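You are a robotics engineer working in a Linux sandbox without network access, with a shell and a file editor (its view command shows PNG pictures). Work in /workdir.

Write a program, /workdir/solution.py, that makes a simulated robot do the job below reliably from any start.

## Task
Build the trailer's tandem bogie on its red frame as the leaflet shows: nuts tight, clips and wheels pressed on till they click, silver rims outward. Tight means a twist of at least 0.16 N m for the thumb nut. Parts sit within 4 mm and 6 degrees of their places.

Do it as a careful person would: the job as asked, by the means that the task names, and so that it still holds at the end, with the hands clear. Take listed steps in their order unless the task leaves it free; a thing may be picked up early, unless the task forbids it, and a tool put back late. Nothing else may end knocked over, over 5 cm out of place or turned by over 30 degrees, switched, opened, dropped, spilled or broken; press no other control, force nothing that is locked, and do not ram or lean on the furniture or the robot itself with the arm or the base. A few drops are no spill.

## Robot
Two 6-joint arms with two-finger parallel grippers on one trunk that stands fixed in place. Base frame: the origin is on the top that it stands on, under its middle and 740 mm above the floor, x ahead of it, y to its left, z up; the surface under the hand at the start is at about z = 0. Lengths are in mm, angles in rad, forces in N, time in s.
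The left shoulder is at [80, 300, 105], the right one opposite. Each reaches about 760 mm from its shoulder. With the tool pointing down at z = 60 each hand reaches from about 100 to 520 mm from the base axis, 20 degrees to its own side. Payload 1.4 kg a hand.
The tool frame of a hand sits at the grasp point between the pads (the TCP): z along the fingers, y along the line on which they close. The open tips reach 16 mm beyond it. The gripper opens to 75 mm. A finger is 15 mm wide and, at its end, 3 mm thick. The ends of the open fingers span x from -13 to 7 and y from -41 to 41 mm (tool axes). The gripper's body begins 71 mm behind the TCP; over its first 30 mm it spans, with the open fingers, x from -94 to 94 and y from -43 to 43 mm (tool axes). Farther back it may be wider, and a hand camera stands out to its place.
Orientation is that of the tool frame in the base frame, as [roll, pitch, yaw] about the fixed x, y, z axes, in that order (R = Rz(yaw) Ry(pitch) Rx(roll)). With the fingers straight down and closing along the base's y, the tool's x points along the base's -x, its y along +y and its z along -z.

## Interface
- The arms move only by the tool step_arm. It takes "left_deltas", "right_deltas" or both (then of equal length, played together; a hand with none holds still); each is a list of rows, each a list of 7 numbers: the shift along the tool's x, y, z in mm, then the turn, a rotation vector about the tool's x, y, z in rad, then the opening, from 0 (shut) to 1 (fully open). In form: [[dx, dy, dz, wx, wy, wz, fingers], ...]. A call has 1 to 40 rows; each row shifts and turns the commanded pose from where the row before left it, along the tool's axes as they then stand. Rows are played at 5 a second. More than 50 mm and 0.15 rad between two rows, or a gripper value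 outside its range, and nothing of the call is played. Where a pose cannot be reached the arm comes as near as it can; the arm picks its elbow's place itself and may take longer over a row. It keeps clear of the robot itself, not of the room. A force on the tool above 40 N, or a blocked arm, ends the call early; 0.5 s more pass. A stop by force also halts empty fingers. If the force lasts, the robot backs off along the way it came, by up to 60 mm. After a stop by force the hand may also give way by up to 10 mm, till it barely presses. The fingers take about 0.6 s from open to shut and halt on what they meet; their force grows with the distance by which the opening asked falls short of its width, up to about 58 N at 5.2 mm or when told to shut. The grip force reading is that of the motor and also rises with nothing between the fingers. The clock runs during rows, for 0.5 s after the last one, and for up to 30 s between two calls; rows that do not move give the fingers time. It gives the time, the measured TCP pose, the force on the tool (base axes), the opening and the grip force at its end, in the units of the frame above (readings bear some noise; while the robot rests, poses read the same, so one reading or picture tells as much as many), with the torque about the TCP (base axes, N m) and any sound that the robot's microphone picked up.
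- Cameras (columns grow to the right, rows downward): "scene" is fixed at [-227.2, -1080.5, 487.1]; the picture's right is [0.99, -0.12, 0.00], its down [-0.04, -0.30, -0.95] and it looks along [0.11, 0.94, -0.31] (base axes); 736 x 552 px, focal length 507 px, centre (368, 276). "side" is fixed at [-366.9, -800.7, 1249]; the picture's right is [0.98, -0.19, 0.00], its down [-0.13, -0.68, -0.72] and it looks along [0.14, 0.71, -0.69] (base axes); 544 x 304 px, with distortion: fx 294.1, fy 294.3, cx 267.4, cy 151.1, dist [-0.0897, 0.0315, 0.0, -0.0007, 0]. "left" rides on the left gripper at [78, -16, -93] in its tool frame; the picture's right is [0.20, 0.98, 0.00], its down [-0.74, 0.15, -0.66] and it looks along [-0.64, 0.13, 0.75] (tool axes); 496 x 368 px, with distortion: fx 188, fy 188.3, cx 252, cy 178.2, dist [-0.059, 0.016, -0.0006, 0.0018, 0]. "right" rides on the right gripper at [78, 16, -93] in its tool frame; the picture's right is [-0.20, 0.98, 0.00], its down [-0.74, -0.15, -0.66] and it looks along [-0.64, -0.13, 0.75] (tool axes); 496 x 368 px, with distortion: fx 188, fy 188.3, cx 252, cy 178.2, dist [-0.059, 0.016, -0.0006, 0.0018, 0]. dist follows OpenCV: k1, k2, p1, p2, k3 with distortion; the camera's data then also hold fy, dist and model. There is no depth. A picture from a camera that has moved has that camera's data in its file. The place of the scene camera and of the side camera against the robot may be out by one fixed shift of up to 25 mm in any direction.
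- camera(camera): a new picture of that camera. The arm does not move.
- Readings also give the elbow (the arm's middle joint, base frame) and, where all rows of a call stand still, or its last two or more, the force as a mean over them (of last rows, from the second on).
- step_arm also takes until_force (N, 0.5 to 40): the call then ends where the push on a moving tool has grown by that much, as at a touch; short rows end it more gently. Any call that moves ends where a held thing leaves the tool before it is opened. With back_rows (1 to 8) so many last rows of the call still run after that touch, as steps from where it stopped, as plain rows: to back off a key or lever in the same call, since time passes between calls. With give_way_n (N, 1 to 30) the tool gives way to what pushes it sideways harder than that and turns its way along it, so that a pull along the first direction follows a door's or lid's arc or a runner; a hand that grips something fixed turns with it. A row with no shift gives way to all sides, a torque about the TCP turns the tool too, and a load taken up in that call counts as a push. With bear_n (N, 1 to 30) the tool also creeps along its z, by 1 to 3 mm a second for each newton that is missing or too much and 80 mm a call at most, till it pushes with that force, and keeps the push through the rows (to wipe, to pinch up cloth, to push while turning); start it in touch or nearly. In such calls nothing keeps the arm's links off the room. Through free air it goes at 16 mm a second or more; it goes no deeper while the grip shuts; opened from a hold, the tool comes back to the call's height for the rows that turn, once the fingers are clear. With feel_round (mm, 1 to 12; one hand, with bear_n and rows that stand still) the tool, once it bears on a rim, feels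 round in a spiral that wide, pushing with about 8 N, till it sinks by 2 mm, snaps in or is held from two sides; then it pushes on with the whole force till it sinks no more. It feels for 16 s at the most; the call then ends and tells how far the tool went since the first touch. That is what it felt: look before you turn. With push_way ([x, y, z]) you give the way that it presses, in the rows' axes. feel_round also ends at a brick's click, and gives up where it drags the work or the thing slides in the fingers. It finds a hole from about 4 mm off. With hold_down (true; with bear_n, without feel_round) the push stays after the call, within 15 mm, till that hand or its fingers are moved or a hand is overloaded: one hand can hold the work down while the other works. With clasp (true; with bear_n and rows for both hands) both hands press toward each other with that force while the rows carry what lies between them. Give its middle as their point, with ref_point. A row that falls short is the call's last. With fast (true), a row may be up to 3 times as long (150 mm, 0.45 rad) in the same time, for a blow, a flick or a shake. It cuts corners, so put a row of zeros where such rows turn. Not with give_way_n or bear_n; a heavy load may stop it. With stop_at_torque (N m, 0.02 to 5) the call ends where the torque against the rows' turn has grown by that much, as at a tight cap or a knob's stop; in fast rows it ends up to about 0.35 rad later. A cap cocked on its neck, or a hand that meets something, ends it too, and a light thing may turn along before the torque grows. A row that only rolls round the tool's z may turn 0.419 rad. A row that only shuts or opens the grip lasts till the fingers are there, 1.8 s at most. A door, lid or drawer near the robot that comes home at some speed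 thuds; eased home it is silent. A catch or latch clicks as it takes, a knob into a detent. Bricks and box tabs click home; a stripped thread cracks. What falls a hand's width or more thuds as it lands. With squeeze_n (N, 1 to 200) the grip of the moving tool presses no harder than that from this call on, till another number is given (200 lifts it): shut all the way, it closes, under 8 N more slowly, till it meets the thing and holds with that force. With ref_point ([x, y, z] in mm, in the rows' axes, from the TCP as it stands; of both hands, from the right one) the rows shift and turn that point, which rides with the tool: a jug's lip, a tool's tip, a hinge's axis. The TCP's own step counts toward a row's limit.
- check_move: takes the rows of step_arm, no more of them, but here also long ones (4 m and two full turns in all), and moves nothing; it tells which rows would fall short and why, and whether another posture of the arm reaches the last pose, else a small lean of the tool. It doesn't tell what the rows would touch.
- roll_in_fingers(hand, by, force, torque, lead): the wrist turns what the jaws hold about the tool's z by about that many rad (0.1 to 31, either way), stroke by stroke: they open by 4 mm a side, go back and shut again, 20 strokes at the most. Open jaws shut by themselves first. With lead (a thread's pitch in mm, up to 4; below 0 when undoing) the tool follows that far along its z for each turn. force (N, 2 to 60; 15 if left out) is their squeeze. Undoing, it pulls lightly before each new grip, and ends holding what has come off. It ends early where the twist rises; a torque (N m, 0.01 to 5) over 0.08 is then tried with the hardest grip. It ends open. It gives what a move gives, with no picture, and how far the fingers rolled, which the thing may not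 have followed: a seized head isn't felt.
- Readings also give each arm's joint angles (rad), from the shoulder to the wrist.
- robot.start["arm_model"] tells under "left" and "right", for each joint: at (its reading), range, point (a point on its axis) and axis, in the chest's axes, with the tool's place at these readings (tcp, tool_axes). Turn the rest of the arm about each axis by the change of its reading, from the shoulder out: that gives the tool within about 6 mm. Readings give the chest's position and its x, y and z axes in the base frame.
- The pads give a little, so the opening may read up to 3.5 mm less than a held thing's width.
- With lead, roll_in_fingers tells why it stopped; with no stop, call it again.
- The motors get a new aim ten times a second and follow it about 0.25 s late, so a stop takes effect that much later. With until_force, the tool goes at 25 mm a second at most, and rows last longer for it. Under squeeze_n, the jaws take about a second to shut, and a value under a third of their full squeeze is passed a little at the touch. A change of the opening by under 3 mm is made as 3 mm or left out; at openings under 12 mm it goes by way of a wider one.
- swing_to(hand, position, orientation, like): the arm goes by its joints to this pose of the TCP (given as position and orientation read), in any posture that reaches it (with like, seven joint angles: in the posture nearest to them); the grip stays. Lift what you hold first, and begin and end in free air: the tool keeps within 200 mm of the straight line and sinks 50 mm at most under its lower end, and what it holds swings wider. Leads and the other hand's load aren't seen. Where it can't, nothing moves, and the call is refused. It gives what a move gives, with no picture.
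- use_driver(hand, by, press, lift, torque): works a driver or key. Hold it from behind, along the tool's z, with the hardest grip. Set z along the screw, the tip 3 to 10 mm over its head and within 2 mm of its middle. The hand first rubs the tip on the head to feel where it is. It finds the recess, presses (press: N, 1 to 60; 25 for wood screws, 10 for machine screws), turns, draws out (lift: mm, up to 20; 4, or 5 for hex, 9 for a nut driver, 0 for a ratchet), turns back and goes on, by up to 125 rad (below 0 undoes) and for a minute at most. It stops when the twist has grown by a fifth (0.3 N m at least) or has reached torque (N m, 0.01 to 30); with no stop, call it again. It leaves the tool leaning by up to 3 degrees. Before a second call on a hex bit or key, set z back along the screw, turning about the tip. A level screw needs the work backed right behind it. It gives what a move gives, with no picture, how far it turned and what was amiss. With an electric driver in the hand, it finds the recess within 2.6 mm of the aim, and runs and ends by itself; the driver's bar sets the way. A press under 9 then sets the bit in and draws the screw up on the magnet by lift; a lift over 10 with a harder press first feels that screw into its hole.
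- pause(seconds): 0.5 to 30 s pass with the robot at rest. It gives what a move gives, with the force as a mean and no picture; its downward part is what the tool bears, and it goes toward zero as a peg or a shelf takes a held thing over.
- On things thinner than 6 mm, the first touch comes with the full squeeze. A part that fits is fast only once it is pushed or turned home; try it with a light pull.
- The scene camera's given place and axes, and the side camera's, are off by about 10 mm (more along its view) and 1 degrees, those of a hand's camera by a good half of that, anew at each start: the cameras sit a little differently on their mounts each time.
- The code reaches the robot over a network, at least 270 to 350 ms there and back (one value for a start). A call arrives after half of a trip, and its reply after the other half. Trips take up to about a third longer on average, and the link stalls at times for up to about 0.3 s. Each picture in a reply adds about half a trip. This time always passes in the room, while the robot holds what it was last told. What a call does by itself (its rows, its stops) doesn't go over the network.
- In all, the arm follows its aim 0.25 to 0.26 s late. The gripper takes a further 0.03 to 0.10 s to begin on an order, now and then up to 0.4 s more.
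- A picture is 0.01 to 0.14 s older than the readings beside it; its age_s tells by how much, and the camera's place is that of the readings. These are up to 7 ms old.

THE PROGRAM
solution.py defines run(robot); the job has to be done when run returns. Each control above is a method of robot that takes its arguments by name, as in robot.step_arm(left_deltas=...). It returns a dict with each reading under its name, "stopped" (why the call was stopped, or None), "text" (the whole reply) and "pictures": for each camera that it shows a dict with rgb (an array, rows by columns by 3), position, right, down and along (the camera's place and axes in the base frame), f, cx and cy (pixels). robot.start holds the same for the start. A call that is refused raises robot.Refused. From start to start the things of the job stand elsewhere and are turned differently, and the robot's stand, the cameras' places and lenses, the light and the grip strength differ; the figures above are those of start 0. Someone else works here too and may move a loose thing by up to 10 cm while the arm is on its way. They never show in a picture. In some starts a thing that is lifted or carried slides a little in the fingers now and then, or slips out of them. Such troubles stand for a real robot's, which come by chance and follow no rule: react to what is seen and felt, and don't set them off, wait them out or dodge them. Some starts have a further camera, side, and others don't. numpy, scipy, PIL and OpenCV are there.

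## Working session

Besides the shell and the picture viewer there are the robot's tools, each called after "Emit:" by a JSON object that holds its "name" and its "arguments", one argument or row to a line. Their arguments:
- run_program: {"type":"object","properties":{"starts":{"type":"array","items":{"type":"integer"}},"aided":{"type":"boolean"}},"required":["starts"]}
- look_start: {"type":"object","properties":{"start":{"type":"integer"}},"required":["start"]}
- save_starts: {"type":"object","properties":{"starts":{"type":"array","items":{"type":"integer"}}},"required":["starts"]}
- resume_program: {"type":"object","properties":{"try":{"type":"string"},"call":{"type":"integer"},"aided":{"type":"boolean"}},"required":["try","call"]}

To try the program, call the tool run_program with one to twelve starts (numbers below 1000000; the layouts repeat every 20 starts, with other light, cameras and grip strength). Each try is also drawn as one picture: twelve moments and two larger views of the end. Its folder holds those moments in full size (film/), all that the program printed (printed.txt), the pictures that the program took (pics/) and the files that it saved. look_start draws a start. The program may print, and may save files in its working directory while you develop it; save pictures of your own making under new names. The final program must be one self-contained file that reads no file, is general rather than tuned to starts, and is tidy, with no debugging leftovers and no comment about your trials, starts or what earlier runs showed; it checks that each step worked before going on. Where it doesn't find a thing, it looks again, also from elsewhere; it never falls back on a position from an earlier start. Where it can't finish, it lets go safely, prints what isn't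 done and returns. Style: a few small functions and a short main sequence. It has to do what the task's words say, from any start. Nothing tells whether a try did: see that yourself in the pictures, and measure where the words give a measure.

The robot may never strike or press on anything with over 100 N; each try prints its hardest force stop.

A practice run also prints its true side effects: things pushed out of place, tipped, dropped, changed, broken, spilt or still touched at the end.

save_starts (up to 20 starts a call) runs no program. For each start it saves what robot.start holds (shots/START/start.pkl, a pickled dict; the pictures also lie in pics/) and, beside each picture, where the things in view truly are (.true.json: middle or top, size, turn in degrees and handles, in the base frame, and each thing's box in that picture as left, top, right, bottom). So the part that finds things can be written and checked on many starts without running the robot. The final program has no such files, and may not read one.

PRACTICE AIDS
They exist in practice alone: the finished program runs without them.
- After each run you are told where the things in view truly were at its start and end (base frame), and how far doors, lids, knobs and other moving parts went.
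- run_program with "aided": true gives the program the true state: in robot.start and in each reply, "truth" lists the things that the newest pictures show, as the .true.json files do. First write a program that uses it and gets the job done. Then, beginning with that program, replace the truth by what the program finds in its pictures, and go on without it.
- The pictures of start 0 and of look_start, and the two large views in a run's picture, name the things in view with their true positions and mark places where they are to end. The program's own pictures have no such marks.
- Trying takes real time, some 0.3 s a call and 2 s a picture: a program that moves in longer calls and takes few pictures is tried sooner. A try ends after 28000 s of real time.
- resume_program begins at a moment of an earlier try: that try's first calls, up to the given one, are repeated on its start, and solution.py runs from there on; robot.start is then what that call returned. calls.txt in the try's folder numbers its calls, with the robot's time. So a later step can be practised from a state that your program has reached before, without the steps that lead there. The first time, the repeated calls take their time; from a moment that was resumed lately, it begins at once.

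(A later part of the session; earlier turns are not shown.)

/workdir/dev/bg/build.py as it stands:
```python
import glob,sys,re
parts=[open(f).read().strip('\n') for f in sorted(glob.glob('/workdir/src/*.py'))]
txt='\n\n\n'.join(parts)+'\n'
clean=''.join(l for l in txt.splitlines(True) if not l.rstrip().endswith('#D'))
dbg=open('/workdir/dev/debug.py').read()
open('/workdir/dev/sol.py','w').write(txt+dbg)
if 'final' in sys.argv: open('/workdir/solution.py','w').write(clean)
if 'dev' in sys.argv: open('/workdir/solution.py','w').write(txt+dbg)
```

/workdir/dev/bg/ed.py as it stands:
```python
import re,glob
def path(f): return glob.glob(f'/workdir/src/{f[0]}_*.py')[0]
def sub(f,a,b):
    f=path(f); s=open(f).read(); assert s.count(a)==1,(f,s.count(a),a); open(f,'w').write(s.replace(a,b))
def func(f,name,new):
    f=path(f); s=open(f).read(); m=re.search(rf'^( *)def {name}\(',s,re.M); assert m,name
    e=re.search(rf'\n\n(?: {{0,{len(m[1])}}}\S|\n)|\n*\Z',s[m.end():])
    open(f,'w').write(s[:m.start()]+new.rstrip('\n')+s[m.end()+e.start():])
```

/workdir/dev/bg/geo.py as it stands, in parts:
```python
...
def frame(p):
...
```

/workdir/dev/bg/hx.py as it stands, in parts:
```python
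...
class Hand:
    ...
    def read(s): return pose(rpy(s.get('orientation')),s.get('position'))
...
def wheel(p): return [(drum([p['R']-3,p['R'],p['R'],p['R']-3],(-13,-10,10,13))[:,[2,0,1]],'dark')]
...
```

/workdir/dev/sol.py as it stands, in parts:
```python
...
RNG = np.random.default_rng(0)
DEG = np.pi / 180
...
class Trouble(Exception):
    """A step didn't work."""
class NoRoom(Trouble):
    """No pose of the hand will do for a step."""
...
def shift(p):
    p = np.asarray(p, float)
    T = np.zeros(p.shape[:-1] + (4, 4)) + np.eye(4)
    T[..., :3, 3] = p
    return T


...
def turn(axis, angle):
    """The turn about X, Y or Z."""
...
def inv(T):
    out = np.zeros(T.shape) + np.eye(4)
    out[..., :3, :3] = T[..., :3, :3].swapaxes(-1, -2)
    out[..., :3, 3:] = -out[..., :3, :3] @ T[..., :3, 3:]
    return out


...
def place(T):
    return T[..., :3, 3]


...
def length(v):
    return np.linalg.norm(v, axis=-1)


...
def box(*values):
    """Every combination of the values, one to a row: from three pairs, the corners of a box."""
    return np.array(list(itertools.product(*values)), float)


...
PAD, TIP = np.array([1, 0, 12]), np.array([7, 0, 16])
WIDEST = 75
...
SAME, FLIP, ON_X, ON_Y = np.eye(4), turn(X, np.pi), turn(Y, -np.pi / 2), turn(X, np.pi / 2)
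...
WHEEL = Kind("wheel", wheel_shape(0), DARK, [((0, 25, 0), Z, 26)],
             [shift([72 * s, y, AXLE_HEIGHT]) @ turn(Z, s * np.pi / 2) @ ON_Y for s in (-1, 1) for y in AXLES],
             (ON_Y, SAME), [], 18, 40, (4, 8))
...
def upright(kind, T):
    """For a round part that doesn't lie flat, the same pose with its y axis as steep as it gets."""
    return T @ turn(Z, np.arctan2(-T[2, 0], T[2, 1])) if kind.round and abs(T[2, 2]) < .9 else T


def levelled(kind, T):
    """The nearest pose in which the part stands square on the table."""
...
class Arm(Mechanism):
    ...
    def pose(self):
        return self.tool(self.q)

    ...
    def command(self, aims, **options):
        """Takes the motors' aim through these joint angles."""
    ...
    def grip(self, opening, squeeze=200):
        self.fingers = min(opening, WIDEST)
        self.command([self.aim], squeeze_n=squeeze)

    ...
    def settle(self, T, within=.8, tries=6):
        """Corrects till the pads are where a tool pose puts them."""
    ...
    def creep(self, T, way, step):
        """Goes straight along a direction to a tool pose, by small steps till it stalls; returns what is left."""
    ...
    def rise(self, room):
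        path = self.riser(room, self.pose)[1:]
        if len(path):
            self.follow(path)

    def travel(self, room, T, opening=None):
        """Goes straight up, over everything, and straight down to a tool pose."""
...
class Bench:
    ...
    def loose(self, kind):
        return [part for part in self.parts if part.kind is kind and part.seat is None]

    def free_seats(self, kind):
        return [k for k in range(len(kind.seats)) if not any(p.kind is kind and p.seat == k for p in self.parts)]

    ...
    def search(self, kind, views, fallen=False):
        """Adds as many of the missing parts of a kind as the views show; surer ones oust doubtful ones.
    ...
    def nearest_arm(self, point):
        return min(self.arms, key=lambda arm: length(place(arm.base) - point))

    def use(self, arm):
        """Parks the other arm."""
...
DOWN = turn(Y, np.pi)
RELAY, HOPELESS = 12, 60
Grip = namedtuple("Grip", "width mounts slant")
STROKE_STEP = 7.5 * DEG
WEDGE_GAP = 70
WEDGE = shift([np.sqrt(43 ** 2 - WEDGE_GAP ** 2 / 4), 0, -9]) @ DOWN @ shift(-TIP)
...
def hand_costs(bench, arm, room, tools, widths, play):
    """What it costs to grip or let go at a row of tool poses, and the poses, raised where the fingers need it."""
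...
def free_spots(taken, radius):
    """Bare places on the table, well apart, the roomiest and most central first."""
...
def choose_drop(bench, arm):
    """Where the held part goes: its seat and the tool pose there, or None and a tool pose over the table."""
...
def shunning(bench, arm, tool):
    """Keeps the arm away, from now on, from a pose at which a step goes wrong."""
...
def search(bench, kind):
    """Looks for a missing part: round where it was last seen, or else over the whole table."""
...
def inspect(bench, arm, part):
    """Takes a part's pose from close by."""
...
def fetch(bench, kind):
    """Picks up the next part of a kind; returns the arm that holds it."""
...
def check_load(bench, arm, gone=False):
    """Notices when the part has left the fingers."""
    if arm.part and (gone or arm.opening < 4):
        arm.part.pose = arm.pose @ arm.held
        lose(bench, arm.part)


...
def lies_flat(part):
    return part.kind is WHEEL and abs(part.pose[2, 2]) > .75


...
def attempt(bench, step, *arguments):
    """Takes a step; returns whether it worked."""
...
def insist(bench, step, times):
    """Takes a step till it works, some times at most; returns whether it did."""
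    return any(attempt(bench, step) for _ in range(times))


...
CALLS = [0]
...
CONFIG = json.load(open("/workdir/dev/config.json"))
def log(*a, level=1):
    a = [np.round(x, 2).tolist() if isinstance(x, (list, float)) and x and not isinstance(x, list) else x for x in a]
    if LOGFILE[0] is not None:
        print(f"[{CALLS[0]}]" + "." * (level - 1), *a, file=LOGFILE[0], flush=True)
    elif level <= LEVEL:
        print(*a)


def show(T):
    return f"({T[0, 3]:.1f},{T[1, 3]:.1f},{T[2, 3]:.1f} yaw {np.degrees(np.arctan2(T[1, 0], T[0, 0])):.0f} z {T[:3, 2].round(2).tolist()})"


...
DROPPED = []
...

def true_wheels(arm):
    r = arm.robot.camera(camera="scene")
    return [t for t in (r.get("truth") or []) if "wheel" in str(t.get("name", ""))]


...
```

```bash
cd /workdir/dev; for s in 2 3 4 6 7 8 9; do echo "== $s"; grep "WEDGE\|wedged\|TROUBLE" ../runs/050_start$s/log.txt | cut -c1-120; done
```

```text
== 2
[122] WEDGE TRY 72 (277.0,-36.5,13.3 yaw 25 z [0.0, -0.0, 1.0])
[144] wedged 71.1
[146] TROUBLE stopped in row 8 (left hand): the held thing left the tool; the commanded pose is now the measured one
[163] WEDGE TRY 70 (276.7,-36.8,13.5 yaw 29 z [0.0, -0.01, 1.0])
[186] wedged 69.7
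[188] TROUBLE stopped in row 7 (left hand): the held thing left the tool; the commanded pose is now the measured one
[206] WEDGE TRY 68 (275.7,-33.5,13.6 yaw 46 z [-0.0, -0.0, 1.0])
[228] wedged 67.1
[230] TROUBLE stopped in row 7 (left hand): the held thing left the tool; the commanded pose is now the measured one
[247] WEDGE TRY 66 (277.4,-38.1,13.8 yaw 28 z [-0.0, -0.0, 1.0])
[266] TROUBLE stopped in row 1 (left hand): the held thing left the tool; the commanded pose is now the measured one
[276] WEDGE TRY 72 (275.1,-33.4,13.5 yaw 29 z [-0.0, -0.01, 1.0])
[298] TROUBLE stopped in row 1 (left hand): the held thing left the tool; the commanded pose is now the measured one
== 3
[87] WEDGE TRY 66 (339.6,55.7,11.6 yaw -100 z [-0.0, -0.0, -1.0])
[101] wedged 0.0
[103] TROUBLE the wheel isn't where it was
[124] WEDGE TRY 72 (358.0,64.3,11.2 yaw -111 z [-0.0, 0.0, -1.0])
[139] wedged 71.5
[146] WEDGE LEFT (167.1,-37.8,43.0 yaw -20 z [-0.34, -0.94, -0.0]) 74.8
[151] WEDGE RESULT 72 (184.8,-34.5,41.4 yaw 167 z [-0.23, -0.97, -0.0]) UPRIGHT
[196] WEDGE TRY 70 (336.3,0.0,16.1 yaw 157 z [0.0, -0.0, -1.0])
[218] wedged 69.5
[220] TROUBLE stopped in row 7 (left hand): the held thing left the tool; the commanded pose is now the measured one
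[237] WEDGE TRY 68 (326.5,0.3,14.6 yaw 105 z [0.0, -0.0, -1.0])
[254] wedged 0.0
[256] TROUBLE the wheel isn't where it was
[273] WEDGE TRY 66 (310.6,-3.1,12.1 yaw 90 z [0.0, -0.0, -1.0])
[290] wedged 65.0
[292] TROUBLE stopped in row 5 (left hand): the held thing left the tool; the commanded pose is now the measured one
== 4
[123] WEDGE TRY 72 (268.6,-13.0,11.4 yaw -81 z [0.0, -0.0, -1.0])
[143] wedged 70.4
[145] TROUBLE stopped in row 8 (left hand): the held thing left the tool; the commanded pose is now the measured one
[162] WEDGE TRY 70 (261.2,-9.0,10.7 yaw 101 z [0.0, -0.0, -1.0])
[174] TROUBLE the fingers met something
[184] WEDGE TRY 68 (261.2,-8.9,10.7 yaw 100 z [0.0, -0.0, -1.0])
[202] wedged 0.0
[204] TROUBLE the wheel isn't where it was
[221] WEDGE TRY 66 (240.3,-12.3,9.7 yaw 105 z [0.0, -0.0, -1.0])
[221] TROUBLE no room to stand the wheel up
[222] WEDGE TRY 72 (240.3,-12.3,9.7 yaw 105 z [0.0, -0.0, -1.0])
[222] TROUBLE no room to stand the wheel up
== 6
[127] WEDGE TRY 70 (384.7,213.7,14.0 yaw 89 z [-0.0, -0.0, 1.0])
[147] wedged 0.0
[149] TROUBLE the wheel isn't where it was
[164] WEDGE TRY 68 (376.0,232.3,14.3 yaw 84 z [-0.0, 0.0, 1.0])
[178] wedged 65.8
[180] TROUBLE stopped in row 4 (left hand): the held thing left the tool; the commanded pose is now the measured one
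[195] WEDGE TRY 66 (362.3,243.6,14.1 yaw 99 z [-0.0, 0.0, 1.0])
[209] wedged 0.0
[211] TROUBLE the wheel isn't where it was
[229] WEDGE TRY 72 (345.4,252.0,14.2 yaw 73 z [0.06, 0.09, 0.99])
[229] TROUBLE no room to stand the wheel up
[231] WEDGE TRY 70 (345.4,252.0,14.2 yaw 73 z [0.06, 0.09, 0.99])
[253] wedged 0.0
[255] TROUBLE the wheel isn't where it was
== 7
[123] WEDGE TRY 70 (367.3,124.3,18.4 yaw 149 z [0.0, 0.0, -1.0])
[138] wedged 68.2
[140] TROUBLE stopped in row 5 (left hand): the held thing left the tool; the commanded pose is now the measured one
[153] WEDGE TRY 68 (376.7,130.2,17.5 yaw -169 z [0.0, -0.0, -1.0])
[169] wedged 65.7
[171] TROUBLE stopped in row 5 (left hand): the held thing left the tool; the commanded pose is now the measured one
[184] WEDGE TRY 66 (380.3,137.8,17.9 yaw 1 z [0.0, -0.0, -1.0])
[200] wedged 0.0
[202] TROUBLE the wheel isn't where it was
[217] WEDGE TRY 72 (385.9,156.1,18.0 yaw -126 z [0.0, 0.0, -1.0])
[232] wedged 70.4
[234] TROUBLE stopped in row 7 (left hand): the held thing left the tool; the commanded pose is now the measured one
[248] WEDGE TRY 70 (389.5,163.4,18.0 yaw -166 z [0.1, 0.07, -0.99])
[265] wedged 67.5
[267] TROUBLE stopped in row 6 (left hand): the held thing left the tool; the commanded pose is now the measured one
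== 8
[128] WEDGE TRY 68 (258.9,-136.1,14.5 yaw 152 z [0.0, -0.0, 1.0])
[145] wedged 0.0
[147] TROUBLE the wheel isn't where it was
[164] WEDGE TRY 66 (245.1,-154.4,14.2 yaw 74 z [0.0, -0.0, 1.0])
[186] wedged 0.0
[188] TROUBLE the wheel isn't where it was
[205] WEDGE TRY 72 (265.5,-159.9,11.4 yaw 135 z [-0.0, 0.0, 1.0])
[222] wedged 55.8
[224] TROUBLE the wheel isn't where it was
[241] WEDGE TRY 70 (255.1,-176.4,12.8 yaw -151 z [-0.0, 0.0, 1.0])
[261] wedged 68.5
[263] TROUBLE stopped in row 5 (left hand): the held thing left the tool; the commanded pose is now the measured one
[281] WEDGE TRY 68 (251.2,-178.9,15.0 yaw -38 z [0.0, -0.0, 1.0])
[297] wedged 0.9
[299] TROUBLE the wheel isn't where it was
== 9
[85] WEDGE TRY 68 (325.8,-45.5,18.2 yaw 72 z [0.01, 0.11, 0.99])
[108] TROUBLE stopped in row 1 (left hand): the held thing left the tool; the commanded pose is now the measured one
[118] WEDGE TRY 66 (316.4,-46.8,15.2 yaw 74 z [-0.0, -0.0, 1.0])
[139] wedged 65.0
[141] TROUBLE stopped in row 9 (left hand): the held thing left the tool; the commanded pose is now the measured one
[157] WEDGE TRY 72 (332.6,-33.7,13.6 yaw 81 z [-0.0, -0.0, 1.0])
[176] wedged 70.7
[178] TROUBLE stopped in row 7 (right hand): the held thing left the tool; the commanded pose is now the measured one
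[191] WEDGE TRY 70 (336.5,-32.6,14.2 yaw 88 z [0.0, -0.0, 1.0])
[206] wedged 48.6
[208] TROUBLE the wheel isn't where it was
[222] WEDGE TRY 68 (349.2,-37.9,14.0 yaw 81 z [-0.0, -0.0, 1.0])
[243] wedged 67.6
[245] TROUBLE stopped in row 8 (left hand): the held thing left the tool; the commanded pose is now the measured one
```

```bash
cd /workdir/dev; python - <<'EOF'
import pickle,glob
f=sorted(glob.glob('../runs/050_start3/v14*.pkl'))
print(f)
d=pickle.load(open(f[0],'rb'))
for t in d['truth']:
    if 'wheel' in str(t).lower(): print(t)
EOF
sed -n 1,81p ../src/f_heights.py; grep -n "def levelled" -A12 ../src/*.py | cut -d- -f3- ; grep -n "def readings" -A4 ../src/*.py
```

```text
['../runs/050_start3/v146.pkl', '../runs/050_start3/v148.pkl']
{'name': 'trailer wheel', 'centre': [370.0, 194.0, 50.0], 'size': [86.0, 86.0, 26.0], 'yaw': -1.0, 'tilt': 90, 'foot_top_z': [7.0, 93.0]}
{'name': 'trailer wheel', 'centre': [230.0, -287.0, 50.0], 'size': [86.0, 86.0, 26.0], 'yaw': -79.0, 'tilt': 90, 'foot_top_z': [7.0, 93.0]}
{'name': 'trailer wheel', 'centre': [181.0, -32.0, 43.0], 'size': [86.0, 86.0, 26.0], 'yaw': 161.0, 'tilt': 90, 'foot_top_z': [-10.0, 96.0]}
{'name': 'trailer wheel', 'centre': [240.0, -344.0, 50.0], 'size': [86.0, 86.0, 26.0], 'yaw': -79.0, 'tilt': 90, 'foot_top_z': [7.0, 93.0]}
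# ---------------------------------------------------------------- what stands in the way

MAP_CORNER, MAP_SIZE = np.array([-200, -720]), (1000, 1440)
LEVELS = np.array([0, 6, 12, 20, 28, 40, 55, 75, 100, 130, 170, 255], np.uint8)
BOARD = 10
CLEARANCE = 14


def carve(views):
    """A map of heights by the millimetre: the lowest level through which the views see wood, or a board's."""
    ground = np.dstack([np.moveaxis(np.mgrid[2:MAP_SIZE[0]:4, 2:MAP_SIZE[1]:4], 0, -1) + MAP_CORNER,
                        np.zeros(np.array(MAP_SIZE) // 4)]).astype(np.float32)
    votes, voters = np.zeros((2,) + LEVELS.shape + ground.shape[:2])
    votes[-1], tan = 2, 0
    for view in views:
        wood = cv2.erode(view.tan, np.ones((3, 3))).ravel()
        for k in np.flatnonzero(LEVELS < place(view.pose)[2] - 40):
            seen = apply((inv(view.pose) @ shift(LEVELS[k] * Z)).astype(np.float32), ground)
            cells = view.cells(seen)
            near = view.clear.ravel()[cells] & (seen[..., 2] > 20) & ((seen ** 2).sum(-1) < 520 ** 2)
            voters[k] += near
            votes[k] += near & (wood[cells] > 0)
            tan = tan + wood[cells] * near * float(k == 1)
    tan = (tan / votes[1].clip(1)).astype(np.uint8)
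    boards = (cv2.medianBlur(tan, 3) > cv2.medianBlur(np.maximum(tan, 85), 51) + 18.) * np.uint8(BOARD)
    boards = cv2.morphologyEx(boards, cv2.MORPH_OPEN, np.ones((7, 7)))
    heights = np.maximum(LEVELS[(votes >= np.maximum(2, .4 * voters)).argmax(0)], boards)
    return cv2.resize(cv2.medianBlur(heights, 3), MAP_SIZE[::-1], interpolation=cv2.INTER_NEAREST)


def open_up(heights):
    """What shows no wood is the robot's foot in front, the floor at the left, and the leaning leaflet at the back."""
    front = heights[:110 - MAP_CORNER[0]]
    front[front > 40] = 40
    bare = (heights[100 - MAP_CORNER[0]:600 - MAP_CORNER[0]] == 0).mean(0) > .5
    heights[:, np.flatnonzero(bare).max(initial=1100) - 12:] = 0
    back = heights[470 - MAP_CORNER[0]:, -340 - MAP_CORNER[1]:340 - MAP_CORNER[1]]
    tall = cv2.morphologyEx((back > 90).astype(np.uint8), cv2.MORPH_CLOSE, np.ones((5, 61)))
    depth = np.maximum.accumulate(cv2.morphologyEx(tall, cv2.MORPH_OPEN, np.ones((5, 61)))).cumsum(0)
    back[depth > 0] = (8 + 2.1 * depth[depth > 0]).clip(0, 255)


def stamp(things):
    """The map of the heights of (shape, pose) pairs."""
    heights = np.zeros(MAP_SIZE, np.uint8)
    solids = [apply(T, hull.points) for shape, T in things for hull in shape.hulls]
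    for corners in sorted(solids, key=lambda corners: corners[:, 2].max()):
        rim = cv2.convexHull(((corners[:, :2] - MAP_CORNER)[:, ::-1] * 16).astype(np.int32))
        cv2.fillConvexPoly(heights, rim, round(np.clip(corners[:, 2].max(), 1, 255)), shift=4)
    return heights


def widened(heights, by):
    return cv2.dilate(heights, np.ones((2 * by + 1,) * 2))


def above(heights, points):
    """How far each point lies above a map."""
    i, j = np.moveaxis((points[..., :2] + (.5 - MAP_CORNER).astype(points.dtype)).astype(np.int32), -1, 0)
    return points[..., 2] - heights[i.clip(0, MAP_SIZE[0] - 1), j.clip(0, MAP_SIZE[1] - 1)]


class Room:
    """The heights of the known things, bare and with a wide berth, and of everything with a small and a wide margin."""

    def __init__(self, terrain, things):
        self.known = stamp(things)
        self.near = widened(np.maximum(terrain, self.known), 2)
        self.wide = widened(self.near, 10)
        self.berth = np.maximum(self.wide, widened(self.known, 32))

    def crowding(self, tools, opening):
        """By how much the fingers must stay above these tool poses, and what the closeness of things costs."""
        tools = tools.astype(np.float32)
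        fingers = apply(tools, np.concatenate([finger_points(opening), finger_points(opening + CLEARANCE)], -2))
        lift = (1 - above(self.known, fingers)).max(-1).clip(0)
        close = (-above(self.near, fingers).min(-1) - lift).clip(0)
        body = apply(tools, BODY_POINTS)
        known, near, wide = (above(heights, body).min(-1) + lift for heights in (self.known, self.near, self.wide))
        cost = close / 2.5 + (12 - wide).clip(0, 36) / 4 - near.clip(None, 0) / 1.5
        return lift, np.where((known > 3) & (near > -25), cost, np.inf)
../src/e_finding.py:22:def levelled(kind, T):
    """The nearest pose in which the part stands square on the table."""
    T = upright(kind, T)
    k = abs(T[2, :3]).argmax()
    axis = np.cross(T[:3, k] * np.sign(T[2, k]), Z)
    T = nudge(T, np.r_[0, 0, 0, unit(axis) * np.arcsin(length(axis))])
    return shift(-bottom(kind.shape, T) * Z) @ T


def turned_to(kind, T, way):
    """For a part whose two faces have the same shape but not the same use, the pose with its z more along a way."""
    return T @ FLIP if kind in (NUT, WHEEL) and T[:3, 2] @ way < 0 else T

../src/d_calibration.py:23:    def readings(self, reply, *names):
../src/d_calibration.py-24-        return [reply[f"{self.side}_{name}"] for name in names]
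../src/d_calibration.py-25-
../src/d_calibration.py-26-    def read_joints(self, reply):
../src/d_calibration.py-27-        """The joint angles as the motors read them, and less the play of the first joint and the sag of the wrist."""
```

```bash
cd /workdir/dev; python - <<'EOF'
s=open('debug.py').read()
i=s.index('def true_wheels(arm):')
s=s[:i]+'''def truth_log(arm, word):
    r = arm.robot.camera(camera=arm.side); p = place(arm.pose)
    ws = sorted([t for t in (r.get("truth") or []) if t["name"] == "trailer wheel"], key=lambda t: length(np.array(t["centre"]) - p))
    log("WEDGE", word, "open", r[arm.side + "_opening"], "F", r[arm.side + "_gripper_force"], "tip", place(arm.pose @ shift(TIP)).round(), *[(w["centre"], w["tilt"], w["foot_top_z"]) for w in ws[:1]])


def drop_flat(bench):
    arm = fetch(bench, WHEEL); part = arm.part; room = bench.room()
    spots = np.array([s for s in free_spots(room.wide, 90) if s[1] * arm.sign > -100 and s[0] > 200][:2])
    yaw, lean = box(np.arange(0, 360, 30) * DEG, (-45 * DEG, 45 * DEG)).T
    poses = (shift(spots + 46 * Z)[:, None] @ turn(Z, yaw) @ turn(X, lean) @ upright(WHEEL, ON_Y)).reshape(-1, 4, 4)
    tools = (poses[:, None] @ WHEEL.symmetries @ inv(arm.held)).reshape(-1, 4, 4)
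    c = hand_costs(bench, arm, room, tools, 26, 0)[0] + np.where(tools[:, 2, 2] < -.6, 0, 99) + RNG.uniform(0, 3, len(tools))
    arm.travel(room, tools[c.argmin()]); part.pose = arm.pose @ arm.held; arm.grip(75); arm.command([arm.aim] * 4); log("FORCED DROP", show(part.pose))
    arm.part = None; arm.rise(room)
    bench.parts.remove(part); bench.last_seen = place(part.pose) * [1, 1, 0]
    search(bench, WHEEL)


def stand_up2(bench, wheel, lean, squeeze, z0):
    room = bench.room(wheel)
    sides = wheel.pose @ (SAME if wheel.pose[2, 2] > 0 else FLIP) @ turn(Z, np.arange(0, 360, 10) * DEG)
    tools = sides[:, None] @ shift(np.outer((30, 17, 21), X) + z0 * Z) @ turn(Y, lean * DEG) @ DOWN @ shift(-TIP)
    costs = np.array([sum(hand_costs(bench, arm, room, tools[:, k], WIDEST - 9, 0)[0] for k in (0, 1)) for arm in bench.arms])
    a, k = np.unravel_index(costs.argmin(), costs.shape); arm = bench.arms[a]; first, deep, taken = tools[k]
    log("WEDGE cost", costs.min())
    if costs.min() > HOPELESS: raise NoRoom("no room to wedge")
    bench.use(arm); wheel.seen_by = []
    with shunning(bench, arm, first):
        arm.travel(bench.room(), shift(35 * Z) @ first, WIDEST)
        arm.settle(shift(35 * Z) @ first, 1.5)
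        if arm.creep(first, -Z, 7) > 5: raise Trouble("the fingers met something")
        arm.settle(first, 1.2, 3)
        arm.creep(deep, -sides[k, :3, 0], 3)
        truth_log(arm, "before")
        arm.grip(0, squeeze)
        truth_log(arm, "wedged")
        arm.part, arm.held, arm.grasp = wheel, inv(taken) @ wheel.pose, Grip(WIDEST, False, 0)
        arm.taken, wheel.bound = arm.held, bench.free_seats(WHEEL)[0]
        arm.rise(bench.room())
        truth_log(arm, "risen")
        check_load(bench, arm)
    seat, tool = choose_drop(bench, arm)
    arm.travel(bench.room(), shift(25 * Z) @ tool)
    truth_log(arm, "hover")
    check_load(bench, arm)
    arm.settle(shift(25 * Z) @ tool, 2)
    arm.creep(shift(4 * Z) @ tool, -Z, 7)
    for hard in (30, 200, 200, None):
        truth_log(arm, "low")
        arm.part = None; wheel.pose = levelled(WHEEL, tool @ arm.held)
        arm.grip(WIDEST)
        truth_log(arm, "opened")
        arm.creep(shift(34 * Z) @ tool, Z, 10)
        arm.grip(0, 6)
        truth_log(arm, "tested")
        if arm.opening < 40 or hard is None: break
        arm.creep(shift(4 * Z) @ tool, -Z, 7)
        with suppress(Trouble): arm.grip(0, hard)
    arm.grip(WIDEST)
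    arm.rise(bench.room())


def wedge_trial(bench):
    flat = [w for w in bench.loose(WHEEL) if lies_flat(w)]
    if len(bench.loose(WHEEL)) < 4: return search(bench, WHEEL)
    if not flat: return drop_flat(bench)
    w = flat[0]
    if not w.seen_by: return inspect(bench, bench.nearest_arm(place(w.pose)), w)
    variant = CONFIG["wedge"][(len(DROPPED) + SEED[0]) % len(CONFIG["wedge"])]; DROPPED.append(1)
    log("WEDGE TRY", variant, show(w.pose))
    stand_up2(bench, w, *variant)
    inspect(bench, bench.busy, w)
    log("WEDGE RESULT", variant, show(w.pose), "FLAT" if lies_flat(w) else "UPRIGHT")


SEED = [0]
if CONFIG.get("wedge"):
    def build(bench):
        SEED[0] = int(abs(bench.frame[0, 3]) * 7); insist(bench, make_room, 3)
        while len(DROPPED) < 4 and CALLS[0] < 750:
            attempt(bench, wedge_trial)
'''
open('debug.py','w').write(s)
EOF
cat > /tmp/e.py <<'EOF'
from ed import *
sub('i', "WEDGE_GAP = 70", "WEDGE_GAP = 75")
EOF
PYTHONPATH=.:$PYTHONPATH python /tmp/e.py
echo '{"troubles":8,"calls":900,"flat":0,"wedge":[[30,12,0],[30,5,0],[25,8,-2],[30,20,0]]}' > config.json
python build.py dev; python undefined.py sol.py | grep -v "unused local"
```

```text
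unused ['AXLE_HEIGHT', 'PICS', 'os']
```

Emit:
{"name": "run_program", "arguments": {
  "starts": [2,3,4,6,7,8,9,22,28,29],
  "aided": true
}}

```text
start 2: the program ran to its end; ended at 486 s after 245 calls; force stops 0; side effects: none; picture: runs/051_start2/film.png
truly, at the start (base frame, mm): bogie frame middle [191.0, -101.0, 35.0], turned 16.0 degrees; leaf spring middle [228.0, 308.0, 11.0], turned -19.0 degrees; clamp washer middle [318.0, 317.0, 4.0], turned 103.0 degrees; leaf spring middle [548.0, 223.0, 11.0], turned 125.0 degrees; clamp washer middle [358.0, 182.0, 4.0], turned -116.0 degrees; axle middle [362.0, -305.0, 23.0], turned -100.0 degrees; axle middle [357.0, -108.0, 16.0], turned 78.0 degrees; thumb nut middle [420.0, -134.0, 6.0], turned 89.0 degrees; trailer wheel middle [173.0, 142.0, 50.0], turned -64.0 degrees; trailer wheel middle [238.0, -292.0, 50.0], turned -115.0 degrees; trailer wheel middle [198.0, 90.0, 50.0], turned -64.0 degrees; trailer wheel middle [214.0, -345.0, 50.0], turned -115.0 degrees; axle clip middle [420.0, 19.0, 7.0], turned -99.0 degrees; axle clip middle [465.0, 264.0, 7.0], turned -171.0 degrees; axle clip middle [374.0, 89.0, 7.0], turned -29.0 degrees; axle rest middle [386.0, -309.0, 13.0], turned -100.0 degrees
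truly, at the end (base frame, mm): bogie frame middle [191.0, -101.0, 35.0], turned 16.0 degrees; leaf spring middle [228.0, 308.0, 11.0], turned -19.0 degrees; leaf spring middle [548.0, 223.0, 11.0], turned 125.0 degrees; axle middle [362.0, -305.0, 23.0], turned -100.0 degrees; axle middle [357.0, -108.0, 16.0], turned 78.0 degrees; thumb nut middle [420.0, -134.0, 6.0], turned 89.0 degrees; thumb nut middle [286.0, 69.0, 6.0], turned 108.0 degrees; trailer wheel middle [173.0, 142.0, 50.0], turned -64.0 degrees; trailer wheel middle [276.0, -43.0, 13.0], turned 72.0 degrees; trailer wheel middle [198.0, 90.0, 50.0], turned -64.0 degrees; trailer wheel middle [214.0, -345.0, 50.0], turned 57.0 degrees; axle clip middle [420.0, 19.0, 7.0], turned -99.0 degrees; wheel cradle middle [185.0, 116.0, 11.0], turned -64.0 degrees; model fire extinguisher middle [240.0, -485.0, 22.0], turned -90.0 degrees; model toolbox middle [235.0, -538.0, 16.0], turned -90.0 degrees; peg board middle [430.0, 145.0, 8.0], turned -90.0 degrees
Step 3 didn't work: no room to put the wheel on
Step 4 didn't work: no room to put the wheel on
Step 5 didn't work: no room to put the wheel on
Step 8 didn't work: 'left_opening'
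Step 10 didn't work: 'left_opening'
Step 12 didn't work: 'left_opening'
Step 14 didn't work: 'left_opening'
Not done: leaf springs, washers, thumb nuts, axles, clips, wheels
cpu 140 calls 245 troubles 7

start 3: the program ran to its end; ended at 347 s after 167 calls; force stops 0; side effects: none; picture: runs/051_start3/film.png
truly, at the start (base frame, mm): bogie frame middle [362.0, -78.0, 35.0], turned -87.0 degrees; leaf spring middle [528.0, 354.0, 11.0], turned 107.0 degrees; clamp washer middle [474.0, 18.0, 4.0], turned -28.0 degrees; leaf spring middle [392.0, 384.0, 11.0], turned 127.0 degrees; clamp washer middle [523.0, -15.0, 4.0], turned 42.0 degrees; axle middle [553.0, -423.0, 16.0], turned 46.0 degrees; axle middle [370.0, -215.0, 16.0], turned 3.0 degrees; thumb nut middle [178.0, 190.0, 6.0], turned -55.0 degrees; thumb nut middle [231.0, 183.0, 6.0], turned -34.0 degrees; trailer wheel middle [366.0, 183.0, 50.0], turned -95.0 degrees; trailer wheel middle [230.0, -287.0, 50.0], turned -79.0 degrees; trailer wheel middle [361.0, 125.0, 50.0], turned -95.0 degrees; trailer wheel middle [240.0, -344.0, 50.0], turned -79.0 degrees; axle clip middle [271.0, 30.0, 7.0], turned -120.0 degrees; axle clip middle [552.0, 213.0, 7.0], turned -22.0 degrees; axle clip middle [424.0, 18.0, 7.0], turned -177.0 degrees
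truly, at the end (base frame, mm): bogie frame middle [362.0, -78.0, 35.0], turned -87.0 degrees; leaf spring middle [528.0, 354.0, 11.0], turned 107.0 degrees; clamp washer middle [474.0, 18.0, 4.0], turned -28.0 degrees; leaf spring middle [392.0, 384.0, 11.0], turned 127.0 degrees; clamp washer middle [523.0, -15.0, 4.0], turned 42.0 degrees; axle middle [553.0, -423.0, 16.0], turned 46.0 degrees; axle middle [370.0, -215.0, 16.0], turned 3.0 degrees; thumb nut middle [178.0, 190.0, 6.0], turned -55.0 degrees; thumb nut middle [231.0, 188.0, 6.0], turned -30.0 degrees; trailer wheel middle [366.0, 183.0, 50.0], turned 88.0 degrees; trailer wheel middle [230.0, -287.0, 50.0], turned -79.0 degrees; trailer wheel middle [237.0, 133.0, 13.0], turned 93.0 degrees; trailer wheel middle [240.0, -344.0, 50.0], turned -79.0 degrees; axle clip middle [271.0, 30.0, 7.0], turned -120.0 degrees; axle clip middle [552.0, 213.0, 7.0], turned -22.0 degrees; axle clip middle [424.0, 18.0, 7.0], turned -177.0 degrees
Step 5 didn't work: 'left_opening'
Step 7 didn't work: 'left_opening'
Step 9 didn't work: 'left_opening'
Step 11 didn't work: 'left_opening'
Not done: leaf springs, washers, thumb nuts, axles, clips, wheels
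cpu 142 calls 167 troubles 4

start 4: the program ran to its end; ended at 460 s after 227 calls; force stops 0; side effects: none; picture: runs/051_start4/film.png
truly, at the start (base frame, mm): bogie frame middle [309.0, -134.0, 35.0], turned 117.0 degrees; leaf spring middle [483.0, 320.0, 11.0], turned -140.0 degrees; clamp washer middle [321.0, 66.0, 4.0], turned 52.0 degrees; leaf spring middle [537.0, 173.0, 11.0], turned -176.0 degrees; clamp washer middle [337.0, 452.0, 4.0], turned 106.0 degrees; axle middle [214.0, -403.0, 16.0], turned 147.0 degrees; axle middle [497.0, -299.0, 23.0], turned -90.0 degrees; thumb nut middle [310.0, 381.0, 6.0], turned 35.0 degrees; thumb nut middle [391.0, 99.0, 6.0], turned 164.0 degrees; trailer wheel middle [239.0, 214.0, 50.0], turned -91.0 degrees; trailer wheel middle [350.0, -277.0, 50.0], turned -91.0 degrees; trailer wheel middle [239.0, 156.0, 50.0], turned -91.0 degrees; trailer wheel middle [349.0, -335.0, 50.0], turned -91.0 degrees; axle clip middle [246.0, -2.0, 7.0], turned 97.0 degrees; axle clip middle [524.0, 3.0, 7.0], turned 153.0 degrees; axle clip middle [320.0, 316.0, 7.0], turned -53.0 degrees
truly, at the end (base frame, mm): bogie frame middle [308.0, -133.0, 35.0], turned 116.0 degrees; leaf spring middle [483.0, 320.0, 11.0], turned -140.0 degrees; clamp washer middle [321.0, 66.0, 4.0], turned 52.0 degrees; leaf spring middle [537.0, 173.0, 11.0], turned -176.0 degrees; clamp washer middle [337.0, 452.0, 4.0], turned 106.0 degrees; axle middle [214.0, -403.0, 16.0], turned 147.0 degrees; axle middle [497.0, -299.0, 23.0], turned -90.0 degrees; thumb nut middle [310.0, 381.0, 6.0], turned 35.0 degrees; thumb nut middle [391.0, 99.0, 6.0], turned 164.0 degrees; trailer wheel middle [239.0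, 214.0, 50.0], turned 91.0 degrees; trailer wheel middle [350.0, -277.0, 50.0], turned -91.0 degrees; trailer wheel middle [322.0, 181.0, 13.0], turned 103.0 degrees; trailer wheel middle [349.0, -335.0, 50.0], turned -91.0 degrees; axle clip middle [246.0, -2.0, 7.0], turned 97.0 degrees; axle clip middle [524.0, 3.0, 7.0], turned 153.0 degrees; axle clip middle [320.0, 316.0, 7.0], turned -53.0 degrees
Step 5 didn't work: 'left_opening'
Step 7 didn't work: 'left_opening'
Step 9 didn't work: 'left_opening'
Step 11 didn't work: 'left_opening'
Not done: leaf springs, washers, thumb nuts, axles, clips, wheels
cpu 155 calls 227 troubles 4

start 6: the program ran to its end; ended at 390 s after 191 calls; force stops 0; side effects: none; picture: runs/051_start6/film.png
truly, at the start (base frame, mm): bogie frame middle [241.0, -81.0, 35.0], turned 119.0 degrees; leaf spring middle [639.0, 328.0, 15.0], turned 83.0 degrees; clamp washer middle [441.0, 5.0, 4.0], turned -55.0 degrees; leaf spring middle [463.0, 96.0, 20.0], turned -48.0 degrees; clamp washer middle [602.0, 224.0, 4.0], turned 79.0 degrees; axle middle [435.0, -324.0, 23.0], turned -101.0 degrees; axle middle [482.0, -333.0, 23.0], turned -101.0 degrees; thumb nut middle [403.0, 323.0, 6.0], turned 139.0 degrees; trailer wheel middle [280.0, 207.0, 50.0], turned -64.0 degrees; trailer wheel middle [264.0, -287.0, 50.0], turned -91.0 degrees; trailer wheel middle [305.0, 155.0, 50.0], turned -64.0 degrees; trailer wheel middle [263.0, -345.0, 50.0], turned -91.0 degrees; axle clip middle [348.0, 393.0, 7.0], turned -159.0 degrees; axle clip middle [396.0, 69.0, 7.0], turned 102.0 degrees; axle clip middle [370.0, -243.0, 7.0], turned -114.0 degrees; axle clip middle [495.0, -160.0, 7.0], turned -59.0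 degrees
truly, at the end (base frame, mm): bogie frame middle [241.0, -81.0, 35.0], turned 119.0 degrees; leaf spring middle [639.0, 328.0, 15.0], turned 83.0 degrees; leaf spring middle [463.0, 96.0, 20.0], turned -48.0 degrees; axle middle [435.0, -324.0, 23.0], turned -101.0 degrees; axle middle [482.0, -333.0, 23.0], turned -101.0 degrees; thumb nut middle [277.0, 71.0, 6.0], turned -49.0 degrees; trailer wheel middle [280.0, 207.0, 50.0], turned -64.0 degrees; trailer wheel middle [368.0, -156.0, 13.0], turned -16.0 degrees; trailer wheel middle [305.0, 155.0, 50.0], turned -64.0 degrees; trailer wheel middle [263.0, -345.0, 50.0], turned 82.0 degrees; axle clip middle [396.0, 69.0, 7.0], turned 102.0 degrees; axle clip middle [370.0, -243.0, 7.0], turned -114.0 degrees; axle clip middle [495.0, -160.0, 7.0], turned -59.0 degrees; axle rest middle [459.0, -328.0, 13.0], turned -101.0 degrees; model fire extinguisher middle [290.0, -485.0, 22.0], turned -90.0 degrees; wheel cradle middle [263.0, -316.0, 11.0], turned -91.0 degrees
Step 5 didn't work: 'right_opening'
Step 7 didn't work: 'left_opening'
Step 9 didn't work: 'left_opening'
Step 11 didn't work: 'left_opening'
Not done: leaf springs, washers, thumb nuts, axles, clips, wheels
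cpu 144 calls 191 troubles 4

start 7: the program ran to its end; ended at 459 s after 226 calls; force stops 0; side effects: none; picture: runs/051_start7/film.png
truly, at the start (base frame, mm): bogie frame middle [277.0, -17.0, 35.0], turned -93.0 degrees; leaf spring middle [377.0, 275.0, 26.0], turned 22.0 degrees; clamp washer middle [108.0, 116.0, 4.0], turned 87.0 degrees; leaf spring middle [376.0, 441.0, 11.0], turned -105.0 degrees; clamp washer middle [581.0, 263.0, 4.0], turned 19.0 degrees; axle middle [384.0, -119.0, 16.0], turned 179.0 degrees; axle middle [271.0, -308.0, 16.0], turned -146.0 degrees; thumb nut middle [462.0, 54.0, 6.0], turned -147.0 degrees; trailer wheel middle [262.0, 249.0, 50.0], turned -82.0 degrees; trailer wheel middle [163.0, -136.0, 50.0], turned -104.0 degrees; trailer wheel middle [270.0, 192.0, 50.0], turned -82.0 degrees; trailer wheel middle [149.0, -192.0, 50.0], turned -104.0 degrees; axle clip middle [530.0, 306.0, 7.0], turned -157.0 degrees; axle clip middle [485.0, 154.0, 7.0], turned 147.0 degrees; axle clip middle [454.0, 353.0, 7.0], turned -52.0 degrees; axle clip middle [280.0, -134.0, 7.0], turned -20.0 degrees
truly, at the end (base frame, mm): bogie frame middle [291.0, -17.0, 35.0], turned -94.0 degrees; leaf spring middle [377.0, 275.0, 26.0], turned 22.0 degrees; clamp washer middle [108.0, 116.0, 4.0], turned 87.0 degrees; leaf spring middle [376.0, 441.0, 11.0], turned -105.0 degrees; axle middle [384.0, -119.0, 16.0], turned 179.0 degrees; axle middle [271.0, -308.0, 16.0], turned -146.0 degrees; thumb nut middle [462.0, 54.0, 6.0], turned -147.0 degrees; thumb nut middle [247.0, 110.0, 6.0], turned -179.0 degrees; trailer wheel middle [262.0, 249.0, 50.0], turned 95.0 degrees; trailer wheel middle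 [163.0, -136.0, 50.0], turned -104.0 degrees; trailer wheel middle [316.0, 99.0, 13.0], turned -155.0 degrees; trailer wheel middle [149.0, -192.0, 50.0], turned -104.0 degrees; axle clip middle [530.0, 306.0, 7.0], turned -157.0 degrees; axle clip middle [485.0, 154.0, 7.0], turned 147.0 degrees; axle clip middle [454.0, 353.0, 7.0], turned -52.0 degrees; axle clip middle [280.0, -134.0, 7.0], turned -20.0 degrees
Step 5 didn't work: 'left_opening'
Step 7 didn't work: 'right_opening'
Step 9 didn't work: 'right_opening'
Step 11 didn't work: 'right_opening'
Not done: leaf springs, washers, thumb nuts, axles, clips, wheels
cpu 181 calls 226 troubles 4

start 8: the program ran to its end; ended at 387 s after 202 calls; force stops 0; side effects: none; picture: runs/051_start8/film.png
truly, at the start (base frame, mm): bogie frame middle [453.0, -30.0, 35.0], turned -4.0 degrees; leaf spring middle [434.0, 440.0, 11.0], turned 113.0 degrees; leaf spring middle [325.0, 386.0, 11.0], turned -169.0 degrees; clamp washer middle [250.0, 36.0, 4.0], turned 51.0 degrees; axle middle [142.0, -73.0, 16.0], turned 158.0 degrees; axle middle [405.0, -302.0, 23.0], turned -99.0 degrees; thumb nut middle [620.0, 244.0, 6.0], turned -79.0 degrees; thumb nut middle [501.0, 237.0, 16.0], turned -126.0 degrees; trailer wheel middle [321.0, 226.0, 50.0], turned -91.0 degrees; trailer wheel middle [217.0, -251.0, 50.0], turned -57.0 degrees; trailer wheel middle [321.0, 168.0, 50.0], turned -91.0 degrees; trailer wheel middle [248.0, -299.0, 50.0], turned -57.0 degrees; axle clip middle [296.0, 33.0, 7.0], turned -16.0 degrees; axle clip middle [401.0, 226.0, 7.0], turned 93.0 degrees; axle clip middle [421.0, -201.0, 7.0], turned 146.0 degrees; axle clip middle [450.0, 228.0, 17.0],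 turned 127.0 degrees
truly, at the end (base frame, mm): bogie frame middle [415.0, -31.0, 35.0], turned -5.0 degrees; leaf spring middle [434.0, 440.0, 11.0], turned 113.0 degrees; clamp washer middle [239.0, 260.0, 4.0], turned -176.0 degrees; leaf spring middle [325.0, 386.0, 11.0], turned -169.0 degrees; clamp washer middle [250.0, 36.0, 4.0], turned 51.0 degrees; axle middle [142.0, -73.0, 16.0], turned 158.0 degrees; axle middle [405.0, -302.0, 23.0], turned -99.0 degrees; thumb nut middle [620.0, 244.0, 6.0], turned -79.0 degrees; thumb nut middle [501.0, 237.0, 16.0], turned -126.0 degrees; trailer wheel middle [321.0, 226.0, 50.0], turned -91.0 degrees; trailer wheel middle [297.0, -52.0, 13.0], turned -39.0 degrees; trailer wheel middle [321.0, 168.0, 50.0], turned -91.0 degrees; trailer wheel middle [248.0, -299.0, 50.0], turned 132.0 degrees; axle clip middle [296.0, 33.0, 7.0], turned -16.0 degrees; axle clip middle [401.0, 226.0, 7.0], turned 93.0 degrees; axle clip middle [421.0, -201.0, 7.0], turned 146.0 degrees
Step 5 didn't work: 'right_opening'
Step 7 didn't work: 'right_opening'
Step 9 didn't work: 'right_opening'
Step 11 didn't work: 'right_opening'
Not done: leaf springs, washers, thumb nuts, axles, clips, wheels
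cpu 146 calls 202 troubles 4

start 9: the program ran to its end; ended at 414 s after 202 calls; force stops 0; side effects: none; picture: runs/051_start9/film.png
truly, at the start (base frame, mm): bogie frame middle [254.0, -120.0, 35.0], turned 80.0 degrees; leaf spring middle [287.0, 301.0, 11.0], turned -105.0 degrees; clamp washer middle [530.0, -97.0, 4.0], turned 117.0 degrees; leaf spring middle [546.0, 118.0, 7.0], turned 170.0 degrees; clamp washer middle [406.0, 183.0, 4.0], turned 145.0 degrees; axle middle [432.0, -283.0, 23.0], turned -69.0 degrees; axle middle [477.0, -266.0, 23.0], turned -69.0 degrees; thumb nut middle [293.0, 28.0, 6.0], turned -37.0 degrees; thumb nut middle [565.0, 229.0, 6.0], turned -138.0 degrees; trailer wheel middle [284.0, 194.0, 50.0], turned -107.0 degrees; trailer wheel middle [294.0, -292.0, 50.0], turned -87.0 degrees; trailer wheel middle [268.0, 139.0, 50.0], turned -107.0 degrees; trailer wheel middle [297.0, -350.0, 50.0], turned -87.0 degrees; axle clip middle [468.0, 213.0, 17.0], turned 47.0 degrees; axle clip middle [359.0, 54.0, 7.0], turned 114.0 degrees; axle clip middle [408.0, 224.0, 7.0], turned 154.0 degrees
truly, at the end (base frame, mm): bogie frame middle [254.0, -121.0, 35.0], turned 80.0 degrees; leaf spring middle [287.0, 301.0, 11.0], turned -105.0 degrees; leaf spring middle [546.0, 118.0, 7.0], turned 170.0 degrees; axle middle [432.0, -283.0, 23.0], turned -69.0 degrees; axle middle [477.0, -266.0, 23.0], turned -69.0 degrees; thumb nut middle [293.0, 28.0, 6.0], turned -37.0 degrees; trailer wheel middle [284.0, 194.0, 50.0], turned -107.0 degrees; trailer wheel middle [294.0, -292.0, 50.0], turned -84.0 degrees; trailer wheel middle [268.0, 139.0, 50.0], turned -107.0 degrees; trailer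 wheel middle [321.0, -45.0, 18.0], turned 57.0 degrees; axle clip middle [359.0, 54.0, 7.0], turned 114.0 degrees; axle clip middle [511.0, -17.0, 7.0], turned -96.0 degrees; wheel cradle middle [276.0, 167.0, 11.0], turned -107.0 degrees; model fire extinguisher middle [290.0, -485.0, 22.0], turned -90.0 degrees; peg board middle [480.0, 145.0, 8.0], turned -90.0 degrees; model toolbox middle [285.0, -538.0, 16.0], turned -90.0 degrees
Step 5 didn't work: 'left_opening'
Step 7 didn't work: 'left_opening'
Step 9 didn't work: 'left_opening'
Step 11 didn't work: 'left_opening'
Not done: leaf springs, washers, thumb nuts, axles, clips, wheels
cpu 155 calls 202 troubles 4

start 22: the program ran to its end; ended at 345 s after 168 calls; force stops 0; side effects: none; picture: runs/051_start22/film.png
truly, at the start (base frame, mm): bogie frame middle [191.0, -101.0, 35.0], turned 16.0 degrees; leaf spring middle [228.0, 308.0, 11.0], turned -19.0 degrees; clamp washer middle [318.0, 317.0, 4.0], turned 103.0 degrees; leaf spring middle [548.0, 223.0, 11.0], turned 125.0 degrees; clamp washer middle [358.0, 182.0, 4.0], turned -116.0 degrees; axle middle [362.0, -305.0, 23.0], turned -100.0 degrees; axle middle [357.0, -108.0, 16.0], turned 78.0 degrees; thumb nut middle [420.0, -134.0, 6.0], turned 89.0 degrees; thumb nut middle [286.0, 69.0, 6.0], turned 108.0 degrees; trailer wheel middle [173.0, 142.0, 50.0], turned -64.0 degrees; trailer wheel middle [238.0, -292.0, 50.0], turned -115.0 degrees; trailer wheel middle [198.0, 90.0, 50.0], turned -64.0 degrees; trailer wheel middle [214.0, -345.0, 50.0], turned -115.0 degrees; axle clip middle [420.0, 19.0, 7.0], turned -99.0 degrees; axle clip middle [465.0, 264.0, 7.0], turned -171.0 degrees; axle clip middle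 [489.0, 396.0, 7.0], turned -61.0 degrees
truly, at the end (base frame, mm): 
Step 5 didn't work: 'right_opening'
Step 7 didn't work: 'right_opening'
Step 9 didn't work: 'right_opening'
Step 11 didn't work: 'right_opening'
Not done: leaf springs, washers, thumb nuts, axles, clips, wheels
cpu 155 calls 168 troubles 4

start 28: the program ran to its end; ended at 382 s after 199 calls; force stops 0; side effects: none; picture: runs/051_start28/film.png
truly, at the start (base frame, mm): bogie frame middle [453.0, -30.0, 35.0], turned -4.0 degrees; leaf spring middle [434.0, 440.0, 11.0], turned 113.0 degrees; clamp washer middle [239.0, 260.0, 4.0], turned -176.0 degrees; leaf spring middle [325.0, 386.0, 11.0], turned -169.0 degrees; clamp washer middle [250.0, 36.0, 4.0], turned 51.0 degrees; axle middle [142.0, -73.0, 16.0], turned 158.0 degrees; axle middle [405.0, -302.0, 23.0], turned -99.0 degrees; thumb nut middle [620.0, 244.0, 6.0], turned -79.0 degrees; thumb nut middle [501.0, 237.0, 16.0], turned -126.0 degrees; trailer wheel middle [321.0, 226.0, 50.0], turned -91.0 degrees; trailer wheel middle [217.0, -251.0, 50.0], turned -57.0 degrees; trailer wheel middle [321.0, 168.0, 50.0], turned -91.0 degrees; trailer wheel middle [248.0, -299.0, 50.0], turned -57.0 degrees; axle clip middle [296.0, 33.0, 7.0], turned -16.0 degrees; axle clip middle [401.0, 226.0, 7.0], turned 93.0 degrees; axle clip middle [421.0, -201.0, 7.0], turned 146.0 degrees
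truly, at the end (base frame, mm): bogie frame middle [419.0, -31.0, 35.0], turned -4.0 degrees; leaf spring middle [434.0, 440.0, 11.0], turned 113.0 degrees; clamp washer middle [239.0, 260.0, 4.0], turned -176.0 degrees; leaf spring middle [325.0, 386.0, 11.0], turned -169.0 degrees; clamp washer middle [250.0, 36.0, 4.0], turned 51.0 degrees; axle middle [142.0, -73.0, 16.0], turned 158.0 degrees; axle middle [405.0, -302.0, 23.0], turned -99.0 degrees; thumb nut middle [620.0, 244.0, 6.0], turned -79.0 degrees; thumb nut middle [501.0, 237.0, 16.0], turned -126.0 degrees; trailer wheel middle [321.0, 226.0, 50.0], turned -91.0 degrees; trailer wheel middle [217.0, -251.0, 50.0], turned -57.0 degrees; trailer wheel middle [321.0, 168.0, 50.0], turned -91.0 degrees; trailer wheel middle [259.0, -54.0, 13.0], turned 0.0 degrees; axle clip middle [296.0, 33.0, 7.0], turned -16.0 degrees; axle clip middle [401.0, 226.0, 7.0], turned 93.0 degrees; axle clip middle [421.0, -201.0, 7.0], turned 146.0 degrees
Step 5 didn't work: 'right_opening'
Step 7 didn't work: 'right_opening'
Step 9 didn't work: 'right_opening'
Step 11 didn't work: 'right_opening'
Not done: leaf springs, washers, thumb nuts, axles, clips, wheels
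cpu 143 calls 199 troubles 4

start 29: the program ran to its end; ended at 437 s after 211 calls; force stops 0; side effects: none; picture: runs/051_start29/film.png
truly, at the start (base frame, mm): bogie frame middle [254.0, -120.0, 35.0], turned 80.0 degrees; leaf spring middle [287.0, 301.0, 11.0], turned -105.0 degrees; clamp washer middle [530.0, -97.0, 4.0], turned 117.0 degrees; leaf spring middle [546.0, 118.0, 7.0], turned 170.0 degrees; clamp washer middle [406.0, 183.0, 4.0], turned 145.0 degrees; axle middle [432.0, -283.0, 23.0], turned -69.0 degrees; axle middle [477.0, -266.0, 23.0], turned -69.0 degrees; thumb nut middle [293.0, 28.0, 6.0], turned -37.0 degrees; thumb nut middle [565.0, 229.0, 6.0], turned -138.0 degrees; trailer wheel middle [284.0, 194.0, 50.0], turned -107.0 degrees; trailer wheel middle [294.0, -292.0, 50.0], turned -87.0 degrees; trailer wheel middle [268.0, 139.0, 50.0], turned -107.0 degrees; trailer wheel middle [297.0, -350.0, 50.0], turned -87.0 degrees; axle clip middle [468.0, 213.0, 17.0], turned 47.0 degrees; axle clip middle [359.0, 54.0, 7.0], turned 114.0 degrees; axle clip middle [408.0, 224.0, 7.0], turned 154.0 degrees
truly, at the end (base frame, mm): bogie frame middle [254.0, -121.0, 35.0], turned 80.0 degrees; leaf spring middle [287.0, 301.0, 11.0], turned -105.0 degrees; clamp washer middle [530.0, -97.0, 4.0], turned 117.0 degrees; leaf spring middle [546.0, 118.0, 7.0], turned 170.0 degrees; axle middle [432.0, -283.0, 23.0], turned -69.0 degrees; axle middle [477.0, -266.0, 23.0], turned -69.0 degrees; trailer wheel middle [284.0, 194.0, 50.0], turned -107.0 degrees; trailer wheel middle [310.0, -31.0, 13.0], turned 44.0 degrees; trailer wheel middle [268.0, 139.0, 50.0], turned -107.0 degrees; trailer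 wheel middle [297.0, -350.0, 50.0], turned 90.0 degrees; axle clip middle [359.0, 54.0, 7.0], turned 114.0 degrees; axle clip middle [408.0, 224.0, 7.0], turned 154.0 degrees; axle clip middle [511.0, -17.0, 7.0], turned -96.0 degrees; wheel cradle middle [276.0, 167.0, 11.0], turned -107.0 degrees; peg board middle [480.0, 145.0, 8.0], turned -90.0 degrees; model fire extinguisher middle [290.0, -485.0, 22.0], turned -90.0 degrees
Step 5 didn't work: 'left_opening'
Step 7 didn't work: 'left_opening'
Step 9 didn't work: 'left_opening'
Step 11 didn't work: 'left_opening'
Not done: leaf springs, washers, thumb nuts, axles, clips, wheels
cpu 156 calls 211 troubles 4
```

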